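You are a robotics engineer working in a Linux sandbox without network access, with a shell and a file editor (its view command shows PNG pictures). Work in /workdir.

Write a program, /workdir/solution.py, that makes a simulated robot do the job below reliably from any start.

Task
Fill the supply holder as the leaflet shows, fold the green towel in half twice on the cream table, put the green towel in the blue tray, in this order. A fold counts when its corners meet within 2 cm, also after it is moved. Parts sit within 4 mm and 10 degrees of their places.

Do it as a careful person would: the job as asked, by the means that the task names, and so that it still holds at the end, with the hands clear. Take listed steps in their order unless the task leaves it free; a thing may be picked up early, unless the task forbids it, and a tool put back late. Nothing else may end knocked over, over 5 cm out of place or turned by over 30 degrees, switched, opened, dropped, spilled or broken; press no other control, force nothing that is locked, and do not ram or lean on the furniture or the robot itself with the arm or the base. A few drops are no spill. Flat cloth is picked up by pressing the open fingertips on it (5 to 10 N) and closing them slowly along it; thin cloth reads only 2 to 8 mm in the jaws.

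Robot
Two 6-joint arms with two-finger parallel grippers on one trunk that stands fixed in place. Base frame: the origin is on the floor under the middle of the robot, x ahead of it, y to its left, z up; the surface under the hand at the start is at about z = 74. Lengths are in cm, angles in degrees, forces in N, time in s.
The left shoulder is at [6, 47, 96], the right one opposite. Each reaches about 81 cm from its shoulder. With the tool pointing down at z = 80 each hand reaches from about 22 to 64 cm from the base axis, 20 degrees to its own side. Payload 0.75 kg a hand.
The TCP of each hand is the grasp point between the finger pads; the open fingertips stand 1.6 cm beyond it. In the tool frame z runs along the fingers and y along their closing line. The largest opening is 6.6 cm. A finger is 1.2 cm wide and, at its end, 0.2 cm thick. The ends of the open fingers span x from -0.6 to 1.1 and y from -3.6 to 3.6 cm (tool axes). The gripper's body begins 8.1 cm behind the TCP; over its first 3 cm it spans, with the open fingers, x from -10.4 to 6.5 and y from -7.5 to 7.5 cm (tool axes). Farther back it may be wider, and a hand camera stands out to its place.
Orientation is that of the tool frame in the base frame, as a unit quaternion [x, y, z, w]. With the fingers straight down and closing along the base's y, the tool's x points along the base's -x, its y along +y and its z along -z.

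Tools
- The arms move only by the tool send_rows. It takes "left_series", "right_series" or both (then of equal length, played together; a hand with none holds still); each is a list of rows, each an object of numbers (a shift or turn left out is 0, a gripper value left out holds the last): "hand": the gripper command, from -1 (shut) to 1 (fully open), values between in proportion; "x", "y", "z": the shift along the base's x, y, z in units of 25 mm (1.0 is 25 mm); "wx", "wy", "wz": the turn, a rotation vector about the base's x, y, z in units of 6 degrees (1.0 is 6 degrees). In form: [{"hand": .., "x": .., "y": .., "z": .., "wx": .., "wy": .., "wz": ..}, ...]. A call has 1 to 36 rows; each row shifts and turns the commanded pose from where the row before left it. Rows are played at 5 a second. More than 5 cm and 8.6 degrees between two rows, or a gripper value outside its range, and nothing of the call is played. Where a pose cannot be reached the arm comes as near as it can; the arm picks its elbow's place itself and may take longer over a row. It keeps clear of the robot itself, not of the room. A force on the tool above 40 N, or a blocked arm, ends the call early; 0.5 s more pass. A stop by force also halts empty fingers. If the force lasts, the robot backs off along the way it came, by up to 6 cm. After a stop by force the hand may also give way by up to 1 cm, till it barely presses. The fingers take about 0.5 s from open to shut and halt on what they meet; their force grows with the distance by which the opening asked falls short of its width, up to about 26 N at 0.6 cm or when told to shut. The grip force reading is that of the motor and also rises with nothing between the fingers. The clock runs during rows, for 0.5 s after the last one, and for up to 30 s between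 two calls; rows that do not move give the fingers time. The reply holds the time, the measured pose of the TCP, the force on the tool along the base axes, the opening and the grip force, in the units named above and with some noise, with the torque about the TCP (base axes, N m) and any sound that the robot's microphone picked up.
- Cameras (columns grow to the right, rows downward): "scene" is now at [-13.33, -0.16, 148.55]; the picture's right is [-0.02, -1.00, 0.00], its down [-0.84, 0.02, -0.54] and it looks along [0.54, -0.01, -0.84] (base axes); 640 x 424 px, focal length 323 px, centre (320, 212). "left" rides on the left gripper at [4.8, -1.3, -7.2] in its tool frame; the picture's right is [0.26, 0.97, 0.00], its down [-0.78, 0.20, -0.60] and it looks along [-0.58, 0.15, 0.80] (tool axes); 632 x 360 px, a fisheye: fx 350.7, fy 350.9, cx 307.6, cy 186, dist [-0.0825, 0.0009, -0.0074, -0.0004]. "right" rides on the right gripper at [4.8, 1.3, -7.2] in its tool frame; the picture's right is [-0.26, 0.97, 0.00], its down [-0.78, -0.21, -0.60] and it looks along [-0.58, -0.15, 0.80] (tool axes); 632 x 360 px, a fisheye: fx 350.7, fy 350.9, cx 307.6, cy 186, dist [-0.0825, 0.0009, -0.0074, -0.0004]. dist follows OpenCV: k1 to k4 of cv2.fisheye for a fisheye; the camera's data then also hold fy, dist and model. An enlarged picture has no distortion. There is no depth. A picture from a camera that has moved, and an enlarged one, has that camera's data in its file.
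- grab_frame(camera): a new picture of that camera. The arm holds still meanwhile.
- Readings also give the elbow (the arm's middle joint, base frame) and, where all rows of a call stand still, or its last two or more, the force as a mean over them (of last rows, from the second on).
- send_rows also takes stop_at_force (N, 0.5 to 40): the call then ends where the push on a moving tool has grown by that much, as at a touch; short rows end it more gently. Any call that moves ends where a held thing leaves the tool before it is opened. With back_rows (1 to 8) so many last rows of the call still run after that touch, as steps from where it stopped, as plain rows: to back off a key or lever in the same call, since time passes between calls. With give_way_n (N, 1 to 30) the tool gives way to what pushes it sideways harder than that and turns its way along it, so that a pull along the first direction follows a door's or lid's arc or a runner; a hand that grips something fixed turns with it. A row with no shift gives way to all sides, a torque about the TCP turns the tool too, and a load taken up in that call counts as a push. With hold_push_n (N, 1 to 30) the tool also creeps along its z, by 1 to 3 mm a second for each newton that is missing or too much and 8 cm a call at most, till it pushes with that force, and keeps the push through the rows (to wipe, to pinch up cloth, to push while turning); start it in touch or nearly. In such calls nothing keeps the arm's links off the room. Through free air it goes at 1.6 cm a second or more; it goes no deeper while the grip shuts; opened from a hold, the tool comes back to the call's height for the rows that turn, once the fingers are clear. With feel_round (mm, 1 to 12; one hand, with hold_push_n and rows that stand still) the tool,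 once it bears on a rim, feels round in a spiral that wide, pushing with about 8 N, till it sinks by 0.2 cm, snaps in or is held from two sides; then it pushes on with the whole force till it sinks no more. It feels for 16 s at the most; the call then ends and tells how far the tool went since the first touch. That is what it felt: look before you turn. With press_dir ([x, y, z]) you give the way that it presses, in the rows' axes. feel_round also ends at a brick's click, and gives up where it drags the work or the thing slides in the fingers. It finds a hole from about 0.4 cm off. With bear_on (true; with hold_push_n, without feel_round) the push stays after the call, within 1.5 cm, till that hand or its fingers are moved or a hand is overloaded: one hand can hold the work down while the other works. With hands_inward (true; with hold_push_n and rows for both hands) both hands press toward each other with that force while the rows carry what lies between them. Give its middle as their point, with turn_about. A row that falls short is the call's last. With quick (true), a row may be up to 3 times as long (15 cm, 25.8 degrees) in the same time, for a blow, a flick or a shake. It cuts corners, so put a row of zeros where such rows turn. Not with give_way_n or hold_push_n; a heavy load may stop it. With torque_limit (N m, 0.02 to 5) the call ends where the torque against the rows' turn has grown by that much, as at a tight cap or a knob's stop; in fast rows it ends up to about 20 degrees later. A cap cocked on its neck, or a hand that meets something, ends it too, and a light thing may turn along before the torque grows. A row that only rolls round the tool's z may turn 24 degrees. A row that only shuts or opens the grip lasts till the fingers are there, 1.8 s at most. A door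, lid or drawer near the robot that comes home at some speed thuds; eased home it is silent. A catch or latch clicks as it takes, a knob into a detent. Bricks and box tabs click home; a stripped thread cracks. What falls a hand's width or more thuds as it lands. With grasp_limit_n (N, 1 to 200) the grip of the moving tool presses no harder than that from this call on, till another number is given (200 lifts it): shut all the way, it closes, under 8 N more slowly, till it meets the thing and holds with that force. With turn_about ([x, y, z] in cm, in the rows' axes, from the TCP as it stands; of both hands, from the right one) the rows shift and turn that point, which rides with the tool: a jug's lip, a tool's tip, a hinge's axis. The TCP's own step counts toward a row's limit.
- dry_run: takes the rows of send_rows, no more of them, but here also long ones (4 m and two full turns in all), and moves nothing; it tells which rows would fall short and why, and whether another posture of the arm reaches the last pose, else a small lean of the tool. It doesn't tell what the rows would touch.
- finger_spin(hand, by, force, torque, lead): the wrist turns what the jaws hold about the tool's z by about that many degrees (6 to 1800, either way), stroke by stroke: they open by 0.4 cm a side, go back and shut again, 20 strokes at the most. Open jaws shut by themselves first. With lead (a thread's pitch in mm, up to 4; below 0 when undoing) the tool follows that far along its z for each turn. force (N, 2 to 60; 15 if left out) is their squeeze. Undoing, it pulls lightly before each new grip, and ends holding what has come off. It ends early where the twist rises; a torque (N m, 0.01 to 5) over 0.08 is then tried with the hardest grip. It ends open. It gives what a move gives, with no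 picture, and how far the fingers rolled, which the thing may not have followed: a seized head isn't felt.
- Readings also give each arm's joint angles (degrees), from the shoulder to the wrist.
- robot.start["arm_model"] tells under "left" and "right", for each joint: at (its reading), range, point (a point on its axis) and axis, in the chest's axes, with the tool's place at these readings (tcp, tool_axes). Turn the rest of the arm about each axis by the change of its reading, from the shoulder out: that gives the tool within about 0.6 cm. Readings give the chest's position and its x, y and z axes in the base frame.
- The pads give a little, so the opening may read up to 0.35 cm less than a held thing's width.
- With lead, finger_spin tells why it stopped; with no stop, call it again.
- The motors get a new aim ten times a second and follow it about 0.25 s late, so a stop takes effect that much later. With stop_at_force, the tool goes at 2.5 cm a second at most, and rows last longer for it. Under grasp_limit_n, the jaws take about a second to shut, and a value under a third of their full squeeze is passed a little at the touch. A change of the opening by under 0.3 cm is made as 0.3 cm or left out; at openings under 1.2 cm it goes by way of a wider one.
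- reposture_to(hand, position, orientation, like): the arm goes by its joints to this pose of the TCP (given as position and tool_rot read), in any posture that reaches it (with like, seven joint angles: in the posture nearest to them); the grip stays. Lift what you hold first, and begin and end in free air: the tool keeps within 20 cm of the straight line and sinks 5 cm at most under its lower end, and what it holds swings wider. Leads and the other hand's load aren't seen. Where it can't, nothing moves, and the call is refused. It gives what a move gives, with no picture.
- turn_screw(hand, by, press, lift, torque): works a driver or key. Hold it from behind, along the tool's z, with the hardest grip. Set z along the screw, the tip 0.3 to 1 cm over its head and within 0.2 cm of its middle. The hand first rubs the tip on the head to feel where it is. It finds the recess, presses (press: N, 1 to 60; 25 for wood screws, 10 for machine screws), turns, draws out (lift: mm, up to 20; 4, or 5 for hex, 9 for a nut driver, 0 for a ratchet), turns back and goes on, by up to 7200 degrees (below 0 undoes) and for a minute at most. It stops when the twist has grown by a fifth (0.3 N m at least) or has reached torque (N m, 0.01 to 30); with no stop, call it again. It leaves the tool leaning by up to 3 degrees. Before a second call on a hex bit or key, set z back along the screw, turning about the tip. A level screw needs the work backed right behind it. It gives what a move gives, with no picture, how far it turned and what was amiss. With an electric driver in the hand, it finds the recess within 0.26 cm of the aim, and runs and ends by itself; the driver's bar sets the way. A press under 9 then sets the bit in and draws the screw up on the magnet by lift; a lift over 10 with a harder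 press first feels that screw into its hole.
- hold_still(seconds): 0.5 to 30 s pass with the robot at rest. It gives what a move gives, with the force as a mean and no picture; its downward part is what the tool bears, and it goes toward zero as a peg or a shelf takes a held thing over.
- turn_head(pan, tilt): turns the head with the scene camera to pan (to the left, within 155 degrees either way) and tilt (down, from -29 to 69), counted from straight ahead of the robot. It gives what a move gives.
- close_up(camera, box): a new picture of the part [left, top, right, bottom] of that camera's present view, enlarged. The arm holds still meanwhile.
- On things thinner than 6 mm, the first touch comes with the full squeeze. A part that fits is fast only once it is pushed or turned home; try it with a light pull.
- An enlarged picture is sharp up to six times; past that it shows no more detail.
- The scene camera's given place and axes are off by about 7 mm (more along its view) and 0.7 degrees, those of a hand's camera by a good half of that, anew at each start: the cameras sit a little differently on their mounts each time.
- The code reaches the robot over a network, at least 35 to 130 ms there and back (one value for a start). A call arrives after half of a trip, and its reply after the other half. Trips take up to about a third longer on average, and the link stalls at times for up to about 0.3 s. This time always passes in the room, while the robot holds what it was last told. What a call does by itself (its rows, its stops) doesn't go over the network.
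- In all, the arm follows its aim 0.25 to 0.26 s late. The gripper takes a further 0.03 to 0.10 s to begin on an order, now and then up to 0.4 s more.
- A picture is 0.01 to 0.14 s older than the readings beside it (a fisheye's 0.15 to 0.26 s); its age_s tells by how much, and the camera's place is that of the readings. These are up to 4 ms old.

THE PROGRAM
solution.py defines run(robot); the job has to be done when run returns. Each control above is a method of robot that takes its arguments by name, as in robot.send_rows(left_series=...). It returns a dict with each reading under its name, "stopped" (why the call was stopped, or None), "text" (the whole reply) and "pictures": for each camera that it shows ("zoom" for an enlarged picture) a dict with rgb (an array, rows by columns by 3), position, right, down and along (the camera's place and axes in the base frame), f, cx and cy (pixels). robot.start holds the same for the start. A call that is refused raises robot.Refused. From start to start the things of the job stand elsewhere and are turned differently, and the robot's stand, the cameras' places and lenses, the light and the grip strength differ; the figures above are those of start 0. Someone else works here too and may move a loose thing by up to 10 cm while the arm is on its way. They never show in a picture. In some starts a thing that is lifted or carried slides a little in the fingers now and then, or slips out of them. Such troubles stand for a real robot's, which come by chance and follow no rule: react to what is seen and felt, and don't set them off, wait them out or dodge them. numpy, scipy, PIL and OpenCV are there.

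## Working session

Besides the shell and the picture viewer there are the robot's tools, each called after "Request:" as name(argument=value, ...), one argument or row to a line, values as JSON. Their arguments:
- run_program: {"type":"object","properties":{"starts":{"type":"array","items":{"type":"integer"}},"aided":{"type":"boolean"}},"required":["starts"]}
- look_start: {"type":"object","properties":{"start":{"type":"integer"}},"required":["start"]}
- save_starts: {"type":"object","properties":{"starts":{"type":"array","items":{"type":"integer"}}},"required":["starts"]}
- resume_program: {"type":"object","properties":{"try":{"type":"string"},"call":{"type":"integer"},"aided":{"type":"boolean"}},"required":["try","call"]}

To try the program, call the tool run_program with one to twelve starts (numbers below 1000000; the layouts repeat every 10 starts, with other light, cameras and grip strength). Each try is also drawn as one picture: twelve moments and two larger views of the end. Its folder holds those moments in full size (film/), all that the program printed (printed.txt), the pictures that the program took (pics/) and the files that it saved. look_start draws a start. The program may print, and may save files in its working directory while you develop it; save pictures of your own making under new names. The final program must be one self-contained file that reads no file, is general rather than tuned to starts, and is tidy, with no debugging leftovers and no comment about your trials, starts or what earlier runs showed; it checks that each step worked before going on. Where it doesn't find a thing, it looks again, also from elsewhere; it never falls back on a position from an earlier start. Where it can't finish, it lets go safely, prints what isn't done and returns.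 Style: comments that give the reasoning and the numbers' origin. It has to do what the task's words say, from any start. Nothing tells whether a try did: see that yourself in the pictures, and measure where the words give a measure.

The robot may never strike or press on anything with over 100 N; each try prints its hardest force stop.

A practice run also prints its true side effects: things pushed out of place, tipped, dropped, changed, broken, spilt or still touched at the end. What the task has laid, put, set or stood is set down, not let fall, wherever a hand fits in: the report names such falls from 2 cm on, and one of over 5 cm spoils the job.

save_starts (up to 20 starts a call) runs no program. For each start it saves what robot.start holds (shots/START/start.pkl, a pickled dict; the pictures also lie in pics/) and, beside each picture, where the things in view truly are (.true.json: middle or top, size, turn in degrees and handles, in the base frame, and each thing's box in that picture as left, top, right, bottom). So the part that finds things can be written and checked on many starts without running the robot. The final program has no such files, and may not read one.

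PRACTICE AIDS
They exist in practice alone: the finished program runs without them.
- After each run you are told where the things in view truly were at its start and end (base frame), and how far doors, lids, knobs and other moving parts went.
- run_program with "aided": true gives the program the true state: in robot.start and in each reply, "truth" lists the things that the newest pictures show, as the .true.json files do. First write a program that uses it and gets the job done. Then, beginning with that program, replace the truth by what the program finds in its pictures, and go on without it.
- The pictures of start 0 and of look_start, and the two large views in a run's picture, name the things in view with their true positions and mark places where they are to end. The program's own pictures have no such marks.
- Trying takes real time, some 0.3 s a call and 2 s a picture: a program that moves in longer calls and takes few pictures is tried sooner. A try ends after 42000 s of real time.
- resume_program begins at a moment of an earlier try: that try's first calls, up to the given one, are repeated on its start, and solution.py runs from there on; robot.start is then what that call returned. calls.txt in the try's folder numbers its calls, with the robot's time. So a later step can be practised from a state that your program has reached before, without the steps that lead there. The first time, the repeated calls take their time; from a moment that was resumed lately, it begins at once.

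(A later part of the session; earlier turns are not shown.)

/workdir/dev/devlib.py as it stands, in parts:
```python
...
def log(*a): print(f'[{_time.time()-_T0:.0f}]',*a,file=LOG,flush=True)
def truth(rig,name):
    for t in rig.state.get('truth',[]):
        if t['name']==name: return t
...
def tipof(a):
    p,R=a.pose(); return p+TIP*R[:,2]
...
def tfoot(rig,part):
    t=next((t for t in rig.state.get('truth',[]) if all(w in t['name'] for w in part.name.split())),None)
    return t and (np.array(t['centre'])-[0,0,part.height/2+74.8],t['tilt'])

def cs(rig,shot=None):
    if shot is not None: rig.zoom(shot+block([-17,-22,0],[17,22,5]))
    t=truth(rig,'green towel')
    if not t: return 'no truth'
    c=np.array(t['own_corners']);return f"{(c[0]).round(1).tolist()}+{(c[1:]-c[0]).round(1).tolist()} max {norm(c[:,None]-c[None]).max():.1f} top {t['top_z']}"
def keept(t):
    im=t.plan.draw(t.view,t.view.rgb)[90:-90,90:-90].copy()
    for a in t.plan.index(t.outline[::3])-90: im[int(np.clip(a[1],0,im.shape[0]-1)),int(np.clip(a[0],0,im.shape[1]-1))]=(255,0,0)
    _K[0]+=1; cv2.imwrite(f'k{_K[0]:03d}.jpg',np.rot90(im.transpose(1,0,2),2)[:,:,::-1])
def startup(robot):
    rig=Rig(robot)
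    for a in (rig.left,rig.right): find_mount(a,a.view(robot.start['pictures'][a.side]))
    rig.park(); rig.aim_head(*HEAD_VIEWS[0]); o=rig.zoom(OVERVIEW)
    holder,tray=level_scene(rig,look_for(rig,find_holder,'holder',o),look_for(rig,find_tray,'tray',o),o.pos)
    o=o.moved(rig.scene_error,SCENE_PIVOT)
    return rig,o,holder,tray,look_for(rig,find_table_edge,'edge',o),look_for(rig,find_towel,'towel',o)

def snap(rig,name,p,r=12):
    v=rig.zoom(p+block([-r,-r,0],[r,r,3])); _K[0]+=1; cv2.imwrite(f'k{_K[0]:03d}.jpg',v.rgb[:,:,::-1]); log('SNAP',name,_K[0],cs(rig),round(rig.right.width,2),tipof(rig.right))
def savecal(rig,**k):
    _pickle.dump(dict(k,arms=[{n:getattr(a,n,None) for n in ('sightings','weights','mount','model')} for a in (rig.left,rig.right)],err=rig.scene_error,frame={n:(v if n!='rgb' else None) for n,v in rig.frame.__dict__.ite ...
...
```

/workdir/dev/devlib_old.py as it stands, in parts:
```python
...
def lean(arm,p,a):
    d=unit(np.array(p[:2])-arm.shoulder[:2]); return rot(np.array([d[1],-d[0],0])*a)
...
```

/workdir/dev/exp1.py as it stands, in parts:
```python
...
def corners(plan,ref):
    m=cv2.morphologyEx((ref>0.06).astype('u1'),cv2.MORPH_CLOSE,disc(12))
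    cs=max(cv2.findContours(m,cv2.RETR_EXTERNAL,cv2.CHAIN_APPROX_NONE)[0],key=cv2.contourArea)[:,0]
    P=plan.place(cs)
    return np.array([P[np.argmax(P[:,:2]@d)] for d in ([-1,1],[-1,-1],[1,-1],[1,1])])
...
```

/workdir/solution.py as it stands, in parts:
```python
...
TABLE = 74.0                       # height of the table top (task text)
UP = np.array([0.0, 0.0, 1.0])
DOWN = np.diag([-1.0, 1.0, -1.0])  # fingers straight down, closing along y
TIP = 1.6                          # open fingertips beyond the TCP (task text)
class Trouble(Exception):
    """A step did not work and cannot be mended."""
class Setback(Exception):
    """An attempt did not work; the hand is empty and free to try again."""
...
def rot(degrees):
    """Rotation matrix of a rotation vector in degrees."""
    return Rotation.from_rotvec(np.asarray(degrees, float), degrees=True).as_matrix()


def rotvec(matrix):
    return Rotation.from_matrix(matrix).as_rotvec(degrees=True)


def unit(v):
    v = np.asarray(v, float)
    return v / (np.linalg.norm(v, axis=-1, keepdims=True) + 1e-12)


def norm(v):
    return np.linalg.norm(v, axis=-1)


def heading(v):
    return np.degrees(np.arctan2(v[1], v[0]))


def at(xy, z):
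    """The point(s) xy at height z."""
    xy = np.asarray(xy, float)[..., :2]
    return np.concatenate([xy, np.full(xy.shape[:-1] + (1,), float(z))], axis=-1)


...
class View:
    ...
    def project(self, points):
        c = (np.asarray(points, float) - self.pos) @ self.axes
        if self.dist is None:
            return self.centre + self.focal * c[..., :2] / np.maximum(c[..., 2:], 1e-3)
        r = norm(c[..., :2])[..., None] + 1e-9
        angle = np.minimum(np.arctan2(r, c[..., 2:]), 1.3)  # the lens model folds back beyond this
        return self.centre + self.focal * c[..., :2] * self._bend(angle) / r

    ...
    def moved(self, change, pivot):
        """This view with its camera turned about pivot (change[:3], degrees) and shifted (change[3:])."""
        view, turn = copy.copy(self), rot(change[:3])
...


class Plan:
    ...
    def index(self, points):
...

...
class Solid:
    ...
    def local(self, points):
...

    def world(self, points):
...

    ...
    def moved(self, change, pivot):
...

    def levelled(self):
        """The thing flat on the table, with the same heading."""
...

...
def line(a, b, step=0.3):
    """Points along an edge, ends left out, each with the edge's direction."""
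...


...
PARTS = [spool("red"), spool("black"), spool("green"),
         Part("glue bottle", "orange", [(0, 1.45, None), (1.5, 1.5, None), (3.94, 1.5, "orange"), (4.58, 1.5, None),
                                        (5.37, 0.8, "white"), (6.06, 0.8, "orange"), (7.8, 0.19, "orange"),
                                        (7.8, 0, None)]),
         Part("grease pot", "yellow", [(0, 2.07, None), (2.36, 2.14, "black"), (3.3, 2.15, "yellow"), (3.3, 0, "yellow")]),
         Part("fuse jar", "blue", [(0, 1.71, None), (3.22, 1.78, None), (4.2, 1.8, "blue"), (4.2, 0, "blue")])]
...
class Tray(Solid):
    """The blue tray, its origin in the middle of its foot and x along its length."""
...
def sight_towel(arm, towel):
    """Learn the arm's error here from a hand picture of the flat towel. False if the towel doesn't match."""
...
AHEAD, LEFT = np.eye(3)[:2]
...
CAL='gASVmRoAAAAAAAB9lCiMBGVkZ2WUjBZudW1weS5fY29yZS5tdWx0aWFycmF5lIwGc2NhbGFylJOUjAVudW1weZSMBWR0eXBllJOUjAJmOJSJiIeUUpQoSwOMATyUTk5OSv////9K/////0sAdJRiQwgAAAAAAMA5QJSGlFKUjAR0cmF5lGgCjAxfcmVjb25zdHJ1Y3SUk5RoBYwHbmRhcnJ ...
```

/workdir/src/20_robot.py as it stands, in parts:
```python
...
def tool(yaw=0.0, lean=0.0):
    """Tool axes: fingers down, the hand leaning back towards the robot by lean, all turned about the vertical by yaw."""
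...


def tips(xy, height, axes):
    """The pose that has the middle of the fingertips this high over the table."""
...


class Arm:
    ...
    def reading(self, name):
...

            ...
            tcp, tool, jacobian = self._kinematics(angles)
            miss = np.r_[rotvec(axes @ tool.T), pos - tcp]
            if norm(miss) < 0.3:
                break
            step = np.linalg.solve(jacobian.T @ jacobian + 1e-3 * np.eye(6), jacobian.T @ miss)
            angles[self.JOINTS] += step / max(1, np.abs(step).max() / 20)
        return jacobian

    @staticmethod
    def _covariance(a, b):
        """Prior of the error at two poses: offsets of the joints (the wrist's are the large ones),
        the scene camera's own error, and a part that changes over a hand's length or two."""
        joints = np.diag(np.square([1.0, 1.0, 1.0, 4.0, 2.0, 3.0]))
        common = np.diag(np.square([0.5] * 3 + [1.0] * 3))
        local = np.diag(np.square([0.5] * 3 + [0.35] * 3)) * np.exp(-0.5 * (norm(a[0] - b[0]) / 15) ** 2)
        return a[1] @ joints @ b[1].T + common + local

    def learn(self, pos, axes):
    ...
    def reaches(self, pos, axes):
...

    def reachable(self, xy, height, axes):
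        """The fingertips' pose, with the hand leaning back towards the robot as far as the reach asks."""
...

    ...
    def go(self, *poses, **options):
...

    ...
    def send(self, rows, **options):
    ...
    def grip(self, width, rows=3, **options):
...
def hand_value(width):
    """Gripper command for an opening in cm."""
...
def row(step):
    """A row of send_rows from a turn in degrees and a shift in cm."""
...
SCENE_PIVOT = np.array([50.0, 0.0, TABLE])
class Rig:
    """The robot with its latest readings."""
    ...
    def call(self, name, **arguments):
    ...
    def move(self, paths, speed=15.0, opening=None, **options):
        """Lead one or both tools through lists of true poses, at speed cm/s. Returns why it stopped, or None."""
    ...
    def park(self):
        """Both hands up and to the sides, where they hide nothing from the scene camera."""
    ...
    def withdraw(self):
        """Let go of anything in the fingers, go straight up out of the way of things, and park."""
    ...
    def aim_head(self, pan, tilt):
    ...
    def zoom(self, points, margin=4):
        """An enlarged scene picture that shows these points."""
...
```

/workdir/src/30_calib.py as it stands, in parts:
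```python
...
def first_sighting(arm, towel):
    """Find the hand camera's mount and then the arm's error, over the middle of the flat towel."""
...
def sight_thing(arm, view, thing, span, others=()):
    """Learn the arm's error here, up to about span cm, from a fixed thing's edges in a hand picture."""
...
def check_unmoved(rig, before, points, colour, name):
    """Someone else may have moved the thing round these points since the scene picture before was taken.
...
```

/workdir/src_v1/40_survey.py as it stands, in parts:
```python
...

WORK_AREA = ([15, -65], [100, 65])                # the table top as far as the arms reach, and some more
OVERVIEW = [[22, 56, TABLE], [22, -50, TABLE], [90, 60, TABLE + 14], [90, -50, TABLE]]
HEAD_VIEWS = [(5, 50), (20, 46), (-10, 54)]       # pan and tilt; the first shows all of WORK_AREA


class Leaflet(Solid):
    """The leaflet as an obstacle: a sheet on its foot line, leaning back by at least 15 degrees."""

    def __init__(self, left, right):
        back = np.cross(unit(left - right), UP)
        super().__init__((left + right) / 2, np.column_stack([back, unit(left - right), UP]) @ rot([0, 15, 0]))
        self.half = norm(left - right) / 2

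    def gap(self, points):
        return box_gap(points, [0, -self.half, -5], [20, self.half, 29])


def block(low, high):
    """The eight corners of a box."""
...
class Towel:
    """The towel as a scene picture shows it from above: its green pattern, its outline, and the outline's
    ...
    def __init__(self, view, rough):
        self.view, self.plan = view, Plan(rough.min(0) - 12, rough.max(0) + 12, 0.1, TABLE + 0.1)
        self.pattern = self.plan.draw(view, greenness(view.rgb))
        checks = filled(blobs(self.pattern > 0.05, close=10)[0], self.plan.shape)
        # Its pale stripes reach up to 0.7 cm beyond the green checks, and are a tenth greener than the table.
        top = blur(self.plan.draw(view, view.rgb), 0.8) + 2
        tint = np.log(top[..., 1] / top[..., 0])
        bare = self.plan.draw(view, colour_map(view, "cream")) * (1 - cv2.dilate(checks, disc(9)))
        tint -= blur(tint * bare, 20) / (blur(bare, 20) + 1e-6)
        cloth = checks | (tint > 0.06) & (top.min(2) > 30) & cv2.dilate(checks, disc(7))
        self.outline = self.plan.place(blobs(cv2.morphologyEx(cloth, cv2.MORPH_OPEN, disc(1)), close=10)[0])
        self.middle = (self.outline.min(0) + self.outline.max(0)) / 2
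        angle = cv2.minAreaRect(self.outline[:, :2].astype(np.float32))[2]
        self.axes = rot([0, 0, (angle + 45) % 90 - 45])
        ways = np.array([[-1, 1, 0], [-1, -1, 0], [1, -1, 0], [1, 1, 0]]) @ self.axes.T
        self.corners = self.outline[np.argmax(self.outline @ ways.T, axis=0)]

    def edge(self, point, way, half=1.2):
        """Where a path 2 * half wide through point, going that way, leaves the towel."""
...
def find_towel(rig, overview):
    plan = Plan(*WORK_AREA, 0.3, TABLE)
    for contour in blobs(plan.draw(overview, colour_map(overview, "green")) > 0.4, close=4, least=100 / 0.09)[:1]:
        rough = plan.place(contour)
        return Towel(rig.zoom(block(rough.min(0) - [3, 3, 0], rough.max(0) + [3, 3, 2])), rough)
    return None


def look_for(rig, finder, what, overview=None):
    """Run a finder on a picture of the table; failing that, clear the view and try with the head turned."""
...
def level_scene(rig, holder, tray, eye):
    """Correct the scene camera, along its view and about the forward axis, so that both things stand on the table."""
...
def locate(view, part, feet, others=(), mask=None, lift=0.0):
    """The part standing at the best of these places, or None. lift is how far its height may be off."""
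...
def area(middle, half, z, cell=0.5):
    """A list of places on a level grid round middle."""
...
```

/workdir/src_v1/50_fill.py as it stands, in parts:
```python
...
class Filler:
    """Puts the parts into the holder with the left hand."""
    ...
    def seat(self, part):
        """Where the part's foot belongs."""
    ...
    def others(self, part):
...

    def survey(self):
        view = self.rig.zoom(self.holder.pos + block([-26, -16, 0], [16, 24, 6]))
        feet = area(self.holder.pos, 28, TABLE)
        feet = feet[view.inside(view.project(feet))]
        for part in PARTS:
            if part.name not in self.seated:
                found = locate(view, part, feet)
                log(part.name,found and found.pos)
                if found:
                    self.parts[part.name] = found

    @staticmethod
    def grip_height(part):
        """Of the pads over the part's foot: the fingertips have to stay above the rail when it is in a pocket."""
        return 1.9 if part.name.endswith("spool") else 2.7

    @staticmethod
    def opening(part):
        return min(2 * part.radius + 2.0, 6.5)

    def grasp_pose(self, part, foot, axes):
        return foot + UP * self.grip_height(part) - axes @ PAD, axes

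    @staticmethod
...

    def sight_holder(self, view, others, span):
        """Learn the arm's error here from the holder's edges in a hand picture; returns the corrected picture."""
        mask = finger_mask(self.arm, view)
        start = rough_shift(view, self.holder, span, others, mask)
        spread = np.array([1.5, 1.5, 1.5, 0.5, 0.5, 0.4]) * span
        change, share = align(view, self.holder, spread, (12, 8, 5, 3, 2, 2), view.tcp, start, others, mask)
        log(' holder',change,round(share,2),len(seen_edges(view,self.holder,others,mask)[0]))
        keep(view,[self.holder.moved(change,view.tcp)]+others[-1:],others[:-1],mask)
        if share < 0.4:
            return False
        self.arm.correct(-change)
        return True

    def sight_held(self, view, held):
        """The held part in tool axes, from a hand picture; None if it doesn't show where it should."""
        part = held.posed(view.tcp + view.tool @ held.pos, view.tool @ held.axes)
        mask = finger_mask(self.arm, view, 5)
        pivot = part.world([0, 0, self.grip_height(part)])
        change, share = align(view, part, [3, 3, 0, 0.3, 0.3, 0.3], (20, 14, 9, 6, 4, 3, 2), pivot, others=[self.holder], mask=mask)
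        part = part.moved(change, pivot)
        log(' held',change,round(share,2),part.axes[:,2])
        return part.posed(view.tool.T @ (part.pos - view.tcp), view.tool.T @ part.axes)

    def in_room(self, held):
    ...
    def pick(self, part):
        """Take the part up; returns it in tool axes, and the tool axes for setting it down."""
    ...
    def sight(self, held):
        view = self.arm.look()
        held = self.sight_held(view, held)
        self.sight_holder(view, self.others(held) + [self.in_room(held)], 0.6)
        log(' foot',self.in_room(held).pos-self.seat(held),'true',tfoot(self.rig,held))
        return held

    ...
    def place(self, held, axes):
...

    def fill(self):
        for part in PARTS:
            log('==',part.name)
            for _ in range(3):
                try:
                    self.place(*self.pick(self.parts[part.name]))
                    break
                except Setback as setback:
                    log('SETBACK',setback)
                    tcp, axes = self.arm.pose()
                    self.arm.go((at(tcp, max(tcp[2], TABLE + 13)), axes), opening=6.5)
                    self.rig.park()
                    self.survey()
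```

```bash
cd /workdir; cat > src/60_cloth.py <<'E'

# ---------------------------------------------------------------- folding the towel

LAYER = 0.1   # thickness of the pressed cloth, and what each layer adds twice to the reading of the shut jaws
# Above the usual 5 to 10 N: some of the push is lost to the joints' friction, and both fingers have to bear.
PRESS = dict(hold_push_n=16, press_dir=[0, 0, -1])


class Folder:
    """Folds the towel and takes it to the tray.

    The cloth is stiff and slippery: held by its corners it curls. So the first fold is made by lifting the
    towel along the crease, and the second by carrying one end of the taut strip over to the other.
    """

    def __init__(self, rig, table_edge):
        self.rig, self.arms = rig, (rig.left, rig.right)
        self.near = max(table_edge + 2.0, 32.0)   # the folded towel's near side: close to the robot, for its reach

    def carry(self, paths, speed=12):
        """Move with cloth in the fingers. A move stops when the cloth settles flatter in them, so go on from there."""
        for _ in range(4):
            arm, poses = next(iter(paths.items()))
            points = [arm.pose()[0]] + [pos for pos, _ in poses]
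            stopped = self.rig.move(paths, speed)
            here = arm.pose()[0]
            log('  carried',[(a.pose()[0]-p[-1][0],a.width) for a,p in paths.items()],stopped and stopped[:50]) #DEV
            if not stopped and norm(here - points[-1]) < 2.5:
                return
            leg = np.argmin([norm(here - a) + norm(b - here) - norm(b - a) for a, b in zip(points, points[1:])])
            leg = min(leg + (not stopped), len(poses) - 1)   # no stop: that pose was out of reach
            paths = {arm: poses[leg:] for arm, poses in paths.items()}

    def touch_down(self, goals, opening):
        """Set the open fingertips of one or both hands down at these (point, tool axes) and keep them pressed."""
        def over(height):
            return {arm: [tips(point, height, axes)] for arm, (point, axes) in goals.items()}

        self.rig.move(over(2.2), 8, opening)
        self.rig.move(over(1.1), 5)
        still = {f"{arm.side}_series": [{}] * 6 for arm in goals}
        self.rig.call("send_rows", **still, bear_on=True, **PRESS)
        # Half a degree of tilt leaves one finger in the air; giving way to the torque brings both to bear.
        self.rig.call("send_rows", **still, bear_on=True, give_way_n=3, **PRESS)
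        log('  level',[(tipof(a)-at(g[0],TABLE),rotvec(a.pose()[1]@g[1].T),a.reading('force'),a.reading('ft_torque')) for a,g in goals.items()]) #DEV

    def close(self, arms, opening, least, steps=np.zeros((11, 6))):
        """Shut the pressed fingers slowly, while the hand makes these steps (turn, shift).

        They have to end at least this far apart, or not all layers are between them.
        """
        rows = [{"hand": hand_value(w), **row(step)} for w, step in zip(np.linspace(opening, 0, 12)[1:], steps)]
        self.rig.call("send_rows", **{f"{arm.side}_series": rows + [{}] for arm in arms}, grasp_limit_n=200, **PRESS)
        if max(arm.width for arm in arms) > 1.3:   # the call ended early
            self.rig.call("send_rows", **{f"{arm.side}_series": [{"hand": -1}] for arm in arms})
        log('  shut',[(tipof(a),a.width,rotvec(a.pose()[1]@DOWN.T)) for a in arms]) #DEV
        if min(arm.width for arm in arms) < least:
            raise Setback("the fingers have not caught all of the cloth")

    def sweep(self, seen, edge, inward, axes, opening, layers, shove=0.0):
        """Gather all layers at an edge: the outer finger slides on the bare table and pushes them against the
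        inner one, which stands still on them. Pinched from above, only the top layer would come.

        The hand first shoves that much farther, which brings the layers' ends level with each other.
        """
        arm, across = self.rig.right, np.cross(inward, UP)
        tilts = np.minimum(np.degrees(np.arctan2((layers + layers // 4) * LAYER, np.linspace(opening, 0, 12))), 8)
        point, axes = edge + inward * (opening / 2 - 0.7), rot(across * tilts[0]) @ axes
        arm.go(tips(point, 5.5, axes), speed=17, opening=opening)
        check_unmoved(self.rig, seen.view, seen.outline, "green", "towel")
        self.touch_down({arm: (point, axes)}, opening)
        turns = np.diff(tilts)[:, None] * across
        shifts = (opening / 22 + shove / 3 * (np.arange(11) < 3))[:, None] * inward
        steps = np.hstack([turns, shifts + np.cross(np.radians(turns), UP * TIP)])
        self.close([arm], opening, 0.22 if layers == 2 else 0.55, steps)

    def look(self, low, high):
        """What shows of the towel between these two corners on the table."""
        box = block(at(low, TABLE), at(high, TABLE + 3))
        return Towel(self.rig.zoom(box), box)

    def find(self, size, what):
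        """The towel, which should now be about this long along x and y."""
        towel = look_for(self.rig, find_towel, "the towel")
        log('SEEN',what,towel.size,towel.corners[:,:2].ravel(),cs(self.rig)); keept(towel) #DEV
        if np.abs(towel.size - size).max() > 3.5:
            raise Trouble(f"the towel does not lie {what}: it measures {towel.size[0]:.0f} by {towel.size[1]:.0f} cm")
        return towel

    def pinch(self):
        """Pinch the flat towel on its long middle line, 3 cm from each end. Returns both (point, tool axes)."""
        right, towel = self.rig.right, self.find(TOWEL_SIZE, "flat")
        first_sighting(right, towel)
        for y in (-3, -15):   # the right arm's postures in the two later grasps
            xy = (max(self.near + 6, towel.middle[0] - 8), towel.middle[1] + y)
            right.go(right.reachable(xy, 14, DOWN), right.reachable(xy, 9, DOWN), speed=17)
            sight_towel(right, towel)
        ends = (towel.corners[0] + towel.corners[3]) / 2, (towel.corners[1] + towel.corners[2]) / 2
        along, goals = unit(ends[0] - ends[1]), {}
        for arm, end in zip(self.arms, ends):   # the half degree takes the excess load off the nearer finger
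            goals[arm] = end - arm.sign * 3 * along, rot(0.5 * along) @ tool(heading(along) - 90 - arm.sign * 90)
        self.rig.move({arm: [tips(point, 14, axes), tips(point, 7, axes)] for arm, (point, axes) in goals.items()}, 17, 6.0)
        for arm in self.arms:
            sight_towel(arm, towel)
        c0=corners(self.rig) #DEV
        self.rig.move({arm: [tips(point, 5, axes)] for arm, (point, axes) in goals.items()}, 17)
        self.touch_down(goals, 6.0)
        self.close(self.arms, 6.0, 0.15)
        cs(self.rig,towel.middle); log('PINCH',(corners(self.rig)-c0)[[0,3,1,2],0]) #DEV
        return goals

    def first_fold(self):
        """Lift the towel by its middle line till the halves hang together, and lay them down away from the robot."""
        goals = self.pinch()
        half = norm(self.arms[0].pose()[0] - self.arms[1].pose()[0]) / 2 + 0.1

        def over(arm, x, z, lean):   # x from the crease's place
            return arm.reachable((self.near + 14 + x, arm.sign * half), z, rot([0, lean, 0]) @ tool(-arm.sign * 90))

        lay = [(-21, 17, 0), (-21, 14.5, 0), (-12.3, 10.3, 6), (-7.3, 5, 12)]
        self.carry({arm: [tips(point, 6, axes), tips(point, 17, axes)] + [over(arm, *p) for p in lay]
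                    for arm, (point, axes) in goals.items()})
        self.carry({arm: [over(arm, -3.3, 2.5, 14), over(arm, -1.3, 1.8, 14)] for arm in self.arms})
        self.rig.call("send_rows", **{f"{arm.side}_series": [{"hand": hand_value(2.5)}, {}] for arm in self.arms})
        self.rig.move({arm: [over(arm, 2.7, 2.5, 10), over(arm, 2.7, 10, 0)] for arm in self.arms}, 14)
        self.rig.move({arm: [([32, arm.sign * 38, 98], DOWN)] for arm in self.arms}, 17)
        self.rig.park()

    def second_fold(self):
        """Take the strip's right end, draw it up till the left end lies in the middle, and carry it over to that."""
        arm, strip = self.rig.right, self.find(TOWEL_SIZE / [2, 1], "folded once")
        ahead, left = strip.axes.T[:2]
        end = strip.edge(strip.corners[1] + 6.7 * ahead, -left)
        x = end[0]
        back = next((b for b in range(0, 30, 5) if arm.reaches(*tips((x, -3.5), 3, rot([-30, 0, 0]) @ tool(0, b)))), 30)
        arm.go(([32, -38, 98], DOWN), speed=17)
        self.sweep(strip, end, left, tool(heading(ahead), back), 5.5, 2)

        def over(xy, z, lean=0):   # the hand leans to the left
            poses = [tips(xy, z, rot([-less, 0, 0]) @ tool(0, back)) for less in range(lean, lean - 20, -2)]
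            return next((pose for pose in poses if arm.reaches(*pose)), poses[-1])

        self.carry({arm: [over((x, -19), 7, -10), over((x, -25), 13, -20), over((x, -29), 17, -15)]})
        tail = self.look((x - 11, -4), (x + 11, 10))
        log('dragged',back,cs(self.rig)); log('  seen',tail.corners[:,:2].ravel()); keept(tail) #DEV
        end = tail.edge(tail.corners[0] + 6.7 * AHEAD, LEFT)
        self.carry({arm: [over(end - 19.3 * LEFT, 17), over(end - 12.3 * LEFT, 11, 10), over(end - 7 * LEFT, 5.5, 25)]})
        self.carry({arm: [over(end - 3.2 * LEFT, 2.8, 30)]})
        arm.grip(6.0, rows=3)
        tcp, axes = arm.pose()
        arm.go((tcp - 2 * axes[:, 2] + 6 * UP, axes), (tcp + 12 * UP, tool(0, back)), speed=12)
        self.rig.park()

    def transfer(self):
        """Lift the folded towel by its open end and lay it into the tray, drawing it towards the robot."""
        arm = self.rig.right
        self.find(TOWEL_SIZE / 2, "folded twice")
        savecal(self.rig,edge=self.near-2) #DEV
        overview = self.rig.zoom(OVERVIEW)
        tray = look_for(self.rig, find_tray, "the tray", overview).levelled()
        way, side = tray.axes.T[:2]
        rim = tray.world(block(at(-Tray.HALF, 0), at(Tray.HALF + [3, 0], 0)))   # its far wall hides 3 cm of table

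        def pose(xy, z, yaw, lean=0):
            return arm.reachable(xy, z, rot([0, 0, heading(way)]) @ rot([0, -lean, 0]) @ tool(yaw))

        for z in (14, 7):
            arm.go(pose(tray.world([-5, -5, 0]), z, 90), speed=17)
            view = arm.look()
            check_unmoved(self.rig, overview, rim, "blue", "tray")
            sight_thing(arm, view, tray, 1.2)
        arm.go(pose(tray.world([-5, -5, 0]), 16, 90), ([32, -38, 98], DOWN), speed=17)
        pack = self.find(TOWEL_SIZE / 2, "folded twice")
        ahead, left = pack.axes.T[:2]
        end = pack.edge(pack.corners[0] + 3 * ahead, left)
        self.sweep(pack, end, -left, arm.reachable(end, 0, tool(heading(ahead)))[1], 6.5, 4, shove=1.5)
        start = end - 5.8 * left

        # Along the tray, height, lean. The grip is 3.8 cm off the towel's middle line. The hand ends upright:
        # leaning, it would leave the lowest layer tucked under.
        lay = [(9.5, 22, 15), (9, 17, 20), (4.5, 11.5, 30), (0, 7, 35), (-4.8, 3.5, 40), (-6, 2.5, 10), (-6, 1.7, 3)]
        lay = [pose(tray.pos + x * way - 3.8 * side, z, 90, lean) for x, z, lean in lay]
        self.carry({arm: [pose(start, 7, 0), pose(start - 5 * LEFT, 22, 0)]})
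        self.carry({arm: [pose((start + lay[0][0]) / 2, 24, 45, 10)] + lay[:2]})
        self.carry({arm: lay[2:5]})
        self.carry({arm: lay[5:]}, speed=8)
        snap(self.rig,'laid',tray.pos) #DEV
        arm.send([{"hand": hand_value(w), **row(np.r_[0, 0, 0, way / 8])} for w in np.linspace(1.3, 6, 8)] + [{}] * 2)
        tcp, axes = arm.pose()
        arm.go((tcp + 7 * UP, axes), (tcp + 18 * UP, axes), speed=15)
        self.rig.park()
        snap(self.rig,'END',tray.pos) #DEV

    def check_stowed(self):
        tray = look_for(self.rig, find_tray, "the tray").levelled()
        towel = look_for(self.rig, find_towel, "the towel")
        inside = np.all(np.abs(tray.local(towel.outline)[:, :2]) < Tray.HALF + [2, 1], axis=1)
        log('STOWED',inside.mean(),towel.size) #DEV
        if inside.mean() < 0.95:
            raise Trouble("the towel does not lie within the tray")
E
cat > src/90_main.py <<'E'

# ---------------------------------------------------------------- the job

def survey(rig):
    """Clear the view, correct the scene camera, and find what stays put: holder, leaflet and table edge."""
    rig.park()
    rig.aim_head(*HEAD_VIEWS[0])
    overview = rig.zoom(OVERVIEW)
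    holder, tray = look_for(rig, find_holder, "the holder", overview), look_for(rig, find_tray, "the tray", overview)
    holder = level_scene(rig, holder, tray, overview.pos)[0]
    overview = overview.moved(rig.scene_error, SCENE_PIVOT)
    seats, leaflet = look_for(rig, find_leaflet, "the leaflet", overview)
    return Filler(rig, holder, leaflet, seats), Folder(rig, look_for(rig, find_table_edge, "the table's edge", overview))


def run(robot):
    rig = Rig(robot)
    to_do = ["fill the holder", "fold the towel once", "fold it again", "put it in the tray"]
    try:
        filler, folder = survey(rig)
        persist(rig, filler.calibrate)
        if not SKIP_FILL: #DEV
            filler.fill()
        to_do.pop(0)
        for step in (folder.first_fold, folder.second_fold):
            persist(rig, step)
            to_do.pop(0)
        persist(rig, folder.transfer)
        folder.check_stowed()
        print("All done.")
    except (Trouble, robot.Refused) as trouble:
        log('TROUBLE',trouble) #DEV
        rig.withdraw()
        print(f"Stopped: {trouble}. Not done: {'; '.join(to_do)}.")
E
python3 - <<'E'
p='src/20_robot.py'; s=open(p).read()
s+='''

def persist(rig, step, *arguments, tries=3):
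    """Do a step, starting it afresh with empty, parked hands after each setback."""
    for _ in range(tries):
        try:
            return step(*arguments)
        except Setback as setback:
            reason = str(setback)
            print(f"Setback: {reason}.")
            log('SETBACK',reason) #DEV
            rig.withdraw()
    raise Trouble(reason)
'''
open(p,'w').write(s)

p='src/40_survey.py'; s=open(p).read()
s=s.replace('''        self.corners = self.outline[np.argmax(self.outline @ ways.T, axis=0)]
''','''        self.corners = self.outline[np.argmax(self.outline @ ways.T, axis=0)]
        self.size = np.ptp(np.percentile(self.outline @ self.axes, [8, 92], axis=0), axis=0)[:2]
''')
s=s.replace('''

class Leaflet(Solid)''','''TOWEL_SIZE = np.array([28.0, 40.0])               # flat, along x and y (measured in the scene camera's pictures)


class Leaflet(Solid)''',1).replace("WORK_AREA\n\nTOWEL","WORK_AREA\nTOWEL")
s=s.replace("least=100 / 0.09)[:1]","least=60 / 0.09)[:1]")
open(p,'w').write(s)

p='src/50_fill.py'; s=open(p).read()
import re
# dev lines
s=re.sub(r"^( +(log|keep)\(.*)$",r"\1 #DEV",s,flags=re.M)
a=s.index('    def sight_holder'); b=s.index('    def sight_held')
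s=s[:a]+s[b:]
s=s.replace("self.sight_holder(view, self.others(held) + [self.in_room(held)], 0.6)","sight_thing(self.arm, view, self.holder, 0.6, self.others(held) + [self.in_room(held)])")
a=s.index('    def survey'); b=s.index('    @staticmethod\n    def grip_height')
s=s[:a]+'''    def survey(self):
        """Find the parts on the table, with the hands parked."""
        view = self.rig.zoom(self.holder.pos + block([-26, -16, 0], [16, 24, 6]))
        feet = area(self.holder.pos, 28, TABLE)
        feet = feet[view.inside(view.project(feet))]
        for part in PARTS:
            if part.name not in self.seated:
                found = locate(view, part, feet)
                log(part.name,found and found.pos) #DEV
                if found:
                    self.parts[part.name] = found
                else:
                    self.parts.pop(part.name, None)

    def calibrate(self):
        """Learn the left arm's error: roughly from the towel's checks, then from the holder itself."""
        self.survey()
        first_sighting(self.arm, look_for(self.rig, find_towel, "the towel"))
        self.arm.go((self.holder.world([0, 0, 12]), tool(0, 10)))
        if not sight_thing(self.arm, self.arm.look(), self.holder, 1.4, list(self.parts.values())):
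            raise Setback("the left hand's camera does not recognise the holder")

'''+s[b:]
a=s.index('    def fill(self)')
s=s[:a]+'''    def fetch(self, part, fresh):
        if next(fresh, True):
            self.survey()
        if part.name not in self.parts:
            raise Setback(f"cannot find the {part.name}")
        self.place(*self.pick(self.parts[part.name]))

    def fill(self):
        for part in PARTS:
            log('==',part.name) #DEV
            persist(self.rig, self.fetch, part, iter([False]), tries=4)
        self.rig.withdraw()
        view = self.rig.zoom(self.holder.world(block([-2, -12, 0], [14, 12, 8])))
        for part in PARTS:
            seen = locate(view, part, area(self.seat(part), 2, self.seat(part)[2]), self.others(part) + [self.holder])
            log('CHECK',part.name,seen and seen.pos-self.seat(part),tfoot(self.rig,part)) #DEV
'''
open(p,'w').write(s)

p='dev/devlib.py'; s=open(p).read()
s=s[:s.index('def startup')]+s[s.index('\ndef snap'):]
s+='''def corners(rig):
    t=truth(rig,'green towel'); return np.array(t['own_corners']) if t else np.zeros((4,3))
SKIP_FILL=False
'''
open(p,'w').write(s)
E
cat > build.sh <<'E'
#!/bin/bash
# build.sh final | [CAL=file.pkl] build.sh [extra dev files...]: concatenates the sources into solution.py
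cd /workdir
if [ "$1" = final ]; then cat src/*.py | python3 -c "
import sys
ded=None
for l in sys.stdin:
    ind=len(l)-len(l.lstrip())
    if l.rstrip().endswith('#DEV'):
        if l.split('#DEV')[0].rstrip().endswith(':'): ded=ind
        continue
    if ded is not None and l.strip() and ind>ded: l=l[4:]
    else: ded=None
    sys.stdout.write(l)" > solution.py
else cat src/*.py dev/devlib.py "$@" > solution.py; fi
if [ -n "$CAL" ]; then echo "CAL='$(base64 -w0 $CAL)'" >> solution.py; fi
python3 -c "import ast;ast.parse(open('solution.py').read())"
E
./build.sh final; grep -n "log(\|keep\|snap\|DEV" solution.py; python3 -m pyflakes solution.py 2>&1 | head; ./build.sh; head -12 src/40_survey.py
```

```text
37:    return v / (np.linalg.norm(v, axis=-1, keepdims=True) + 1e-12)
624:        two degrees, and shoulder and elbow need not reverse. A small roll to and fro keeps the wrist from sticking.
778:        return (values - values.mean(-1, keepdims=True)) / (values.std(-1, keepdims=True) + 1e-6)
882:        misfit = norm(np.log(np.sort(sides)[::-1] * plan.cell / size)) + 1 - cv2.contourArea(contour) / np.prod(sides)
996:        tint = np.log(top[..., 1] / top[..., 0])
1312:        """Set the open fingertips of one or both hands down at these (point, tool axes) and keep them pressed."""
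python3.13: No module named pyflakes

# ---------------------------------------------------------------- finding the things

WORK_AREA = ([15, -65], [100, 65])                # the table top as far as the arms reach, and some more
OVERVIEW = [[22, 56, TABLE], [22, -50, TABLE], [90, 60, TABLE + 14], [90, -50, TABLE]]
HEAD_VIEWS = [(5, 50), (20, 46), (-10, 54)]       # pan and tilt; the first shows all of WORK_AREA
TOWEL_SIZE = np.array([28.0, 40.0])               # flat, along x and y (measured in the scene camera's pictures)


class Leaflet(Solid):
    """The leaflet as an obstacle: a sheet on its foot line, leaning back by at least 15 degrees."""
```

Request:
run_program(
  starts=[200,201,202,203],
  aided=true,
)

```text
start 200: the program ran to its end; ended at 306 s after 242 calls; force stops 0; side effects: none; picture: runs/059_start200/film.png
truly, at the start (base frame, cm): green wire spool middle [43.4, 43.2, 75.5], turned -92.0 degrees; red wire spool middle [40.3, 54.5, 75.5], turned -176.0 degrees; black wire spool middle [36.3, 27.5, 75.5], turned -26.0 degrees; glue bottle middle [49.8, 50.3, 77.9], turned -51.0 degrees; blue fuse jar middle [36.3, 34.7, 76.1], turned -118.0 degrees; yellow grease pot middle [34.6, 42.6, 75.6], turned 12.0 degrees; green towel middle [42.1, 2.2, 74.1], its own corners [[26.1, 21.8, 74.1], [29.5, -18.2, 74.1], [57.2, -16.9, 74.1], [53.8, 23.1, 74.1]], 100% lying open; cream table top [60.0, 1.5, 74.0], turned -90.0 degrees; towel tray top [45.0, -33.0, 74.4], turned -90.0 degrees; blue tray middle [45.0, -33.0, 75.7], turned -90.0 degrees; leaflet middle [75.4, 29.7, 87.3], turned -102.0 degrees
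truly, at the end (base frame, cm): green wire spool middle [58.3, 28.8, 76.3], turned -93.0 degrees; red wire spool middle [58.3, 43.2, 76.3], turned -176.0 degrees; black wire spool middle [58.3, 35.9, 76.3], turned 13.0 degrees; glue bottle middle [52.0, 43.1, 78.7], turned -52.0 degrees; blue fuse jar middle [51.9, 35.9, 76.9], turned -119.0 degrees; yellow grease pot middle [52.0, 28.8, 76.4], turned 13.0 degrees; green towel middle [44.2, -34.3, 74.9], its own corners [[33.4, -39.1, 74.5], [33.7, -39.1, 74.8], [33.9, -38.2, 74.9], [35.0, -39.2, 74.5]], 27% lying open; cream table top [60.0, 1.5, 74.0], turned -90.0 degrees; towel tray top [45.0, -33.1, 74.4], turned -90.0 degrees; blue tray middle [45.0, -33.1, 75.7], turned -90.0 degrees
All done.

start 201: the program ran to its end; ended at 311 s after 243 calls; force stops 0; side effects: none; picture: runs/059_start201/film.png
truly, at the start (base frame, cm): green wire spool middle [42.2, 47.9, 75.5], turned -106.0 degrees; red wire spool middle [43.5, 39.5, 75.5], turned 169.0 degrees; black wire spool middle [41.1, 29.8, 75.5], turned 156.0 degrees; glue bottle middle [32.7, 34.9, 77.9], turned -107.0 degrees; blue fuse jar middle [29.2, 43.0, 76.1], turned 176.0 degrees; yellow grease pot middle [32.2, 53.2, 75.6], turned 138.0 degrees; green towel middle [50.4, 0.6, 74.1], its own corners [[35.0, 20.6, 74.1], [37.2, -19.4, 74.1], [64.9, -19.0, 74.1], [62.7, 21.1, 74.1]], 100% lying open; cream table top [60.0, 1.5, 74.0], turned -90.0 degrees; towel tray top [45.0, -33.0, 74.4], turned -90.0 degrees; blue tray middle [45.0, -33.0, 75.7], turned -90.0 degrees; leaflet middle [76.0, 32.2, 87.3], turned -95.0 degrees
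truly, at the end (base frame, cm): green wire spool middle [58.3, 28.7, 76.3], turned -105.0 degrees; red wire spool middle [58.1, 43.2, 76.3], turned 168.0 degrees; black wire spool middle [58.2, 36.0, 76.3], turned 155.0 degrees; glue bottle middle [52.0, 43.2, 78.7], turned -106.0 degrees; blue fuse jar middle [52.0, 35.9, 76.9], turned 175.0 degrees; yellow grease pot middle [52.0, 28.7, 76.4], turned 142.0 degrees; green towel middle [44.5, -34.6, 75.0], its own corners [[33.7, -39.3, 74.5], [34.0, -39.0, 74.7], [34.2, -38.7, 74.9], [35.4, -39.3, 74.5]], 26% lying open; cream table top [60.0, 1.5, 74.0], turned -90.0 degrees; towel tray top [45.1, -33.4, 74.4], turned -89.0 degrees; blue tray middle [45.1, -33.4, 75.7], turned -89.0 degrees
All done.

start 202: the program ran to its end; ended at 397 s after 319 calls; force stops 0; side effects: none; picture: runs/059_start202/film.png
truly, at the start (base frame, cm): green wire spool middle [55.9, 51.4, 75.5], turned 69.0 degrees; red wire spool middle [49.5, 28.3, 75.5], turned -66.0 degrees; black wire spool middle [38.4, 42.5, 75.5], turned -151.0 degrees; glue bottle middle [38.4, 33.8, 77.9], turned 65.0 degrees; blue fuse jar middle [33.7, 53.8, 76.1], turned 80.0 degrees; yellow grease pot middle [43.2, 53.1, 75.6], turned -28.0 degrees; green towel middle [51.9, 0.5, 74.1], its own corners [[34.6, 18.9, 74.1], [40.8, -20.8, 74.1], [68.3, -17.5, 74.1], [62.1, 22.1, 74.1]], 100% lying open; cream table top [65.0, 1.5, 74.0], turned -90.0 degrees; towel tray top [50.0, -33.0, 74.4], turned -90.0 degrees; blue tray middle [50.0, -33.0, 75.7], turned -90.0 degrees
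truly, at the end (base frame, cm): green wire spool middle [63.3, 28.8, 76.3], turned 69.0 degrees; red wire spool middle [63.3, 43.2, 76.3], turned -67.0 degrees; black wire spool middle [63.3, 36.0, 76.3], turned -152.0 degrees; glue bottle middle [57.0, 43.2, 78.7], turned 65.0 degrees; blue fuse jar middle [57.0, 36.0, 76.9], turned 80.0 degrees; yellow grease pot middle [57.0, 28.8, 76.4], turned -29.0 degrees; green towel middle [51.7, -34.6, 75.1], its own corners [[44.9, -42.2, 74.5], [43.8, -40.6, 75.6], [45.5, -40.6, 76.9], [47.4, -41.4, 74.5]], 26% lying open; cream table top [65.0, 1.5, 74.0], turned -90.0 degrees; towel tray top [50.4, -34.1, 74.4], turned -87.0 degrees
Setback: the fingers have not caught all of the cloth.
Setback: the fingers have not caught all of the cloth.
All done.

start 203: the program ran to its end; ended at 318 s after 245 calls; force stops 0; side effects: none; picture: runs/059_start203/film.png
truly, at the start (base frame, cm): green wire spool middle [32.6, 54.3, 75.5], turned -175.0 degrees; red wire spool middle [37.7, 35.2, 75.5], turned -91.0 degrees; black wire spool middle [39.2, 27.8, 75.5], turned 89.0 degrees; glue bottle middle [47.2, 51.1, 77.9], turned -42.0 degrees; blue fuse jar middle [44.4, 42.1, 76.1], turned -132.0 degrees; yellow grease pot middle [30.3, 42.2, 75.6], turned -99.0 degrees; green towel middle [46.2, -1.3, 74.1], its own corners [[30.3, 18.3, 74.1], [33.5, -21.7, 74.1], [61.2, -20.5, 74.1], [58.0, 19.5, 74.1]], 100% lying open; cream table top [60.0, 1.5, 74.0], turned -90.0 degrees; towel tray top [45.0, -33.0, 74.4], turned -90.0 degrees; blue tray middle [45.0, -33.0, 75.7], turned -90.0 degrees
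truly, at the end (base frame, cm): green wire spool middle [58.3, 28.7, 76.3], turned -175.0 degrees; red wire spool middle [58.3, 43.2, 76.3], turned -71.0 degrees; black wire spool middle [58.3, 36.0, 76.3], turned 88.0 degrees; glue bottle middle [52.0, 43.2, 78.7], turned -41.0 degrees; blue fuse jar middle [51.8, 36.0, 76.9], turned -132.0 degrees; yellow grease pot middle [51.9, 28.8, 76.4], turned -99.0 degrees; green towel middle [44.7, -34.7, 75.4], its own corners [[34.2, -38.4, 74.5], [34.4, -39.0, 75.7], [34.4, -38.4, 76.1], [36.7, -39.1, 74.5]], 26% lying open; cream table top [60.0, 1.5, 74.0], turned -90.0 degrees; towel tray top [45.0, -33.0, 74.4], turned -90.0 degrees; blue tray middle [45.0, -33.0, 75.7], turned -90.0 degrees
All done.
```

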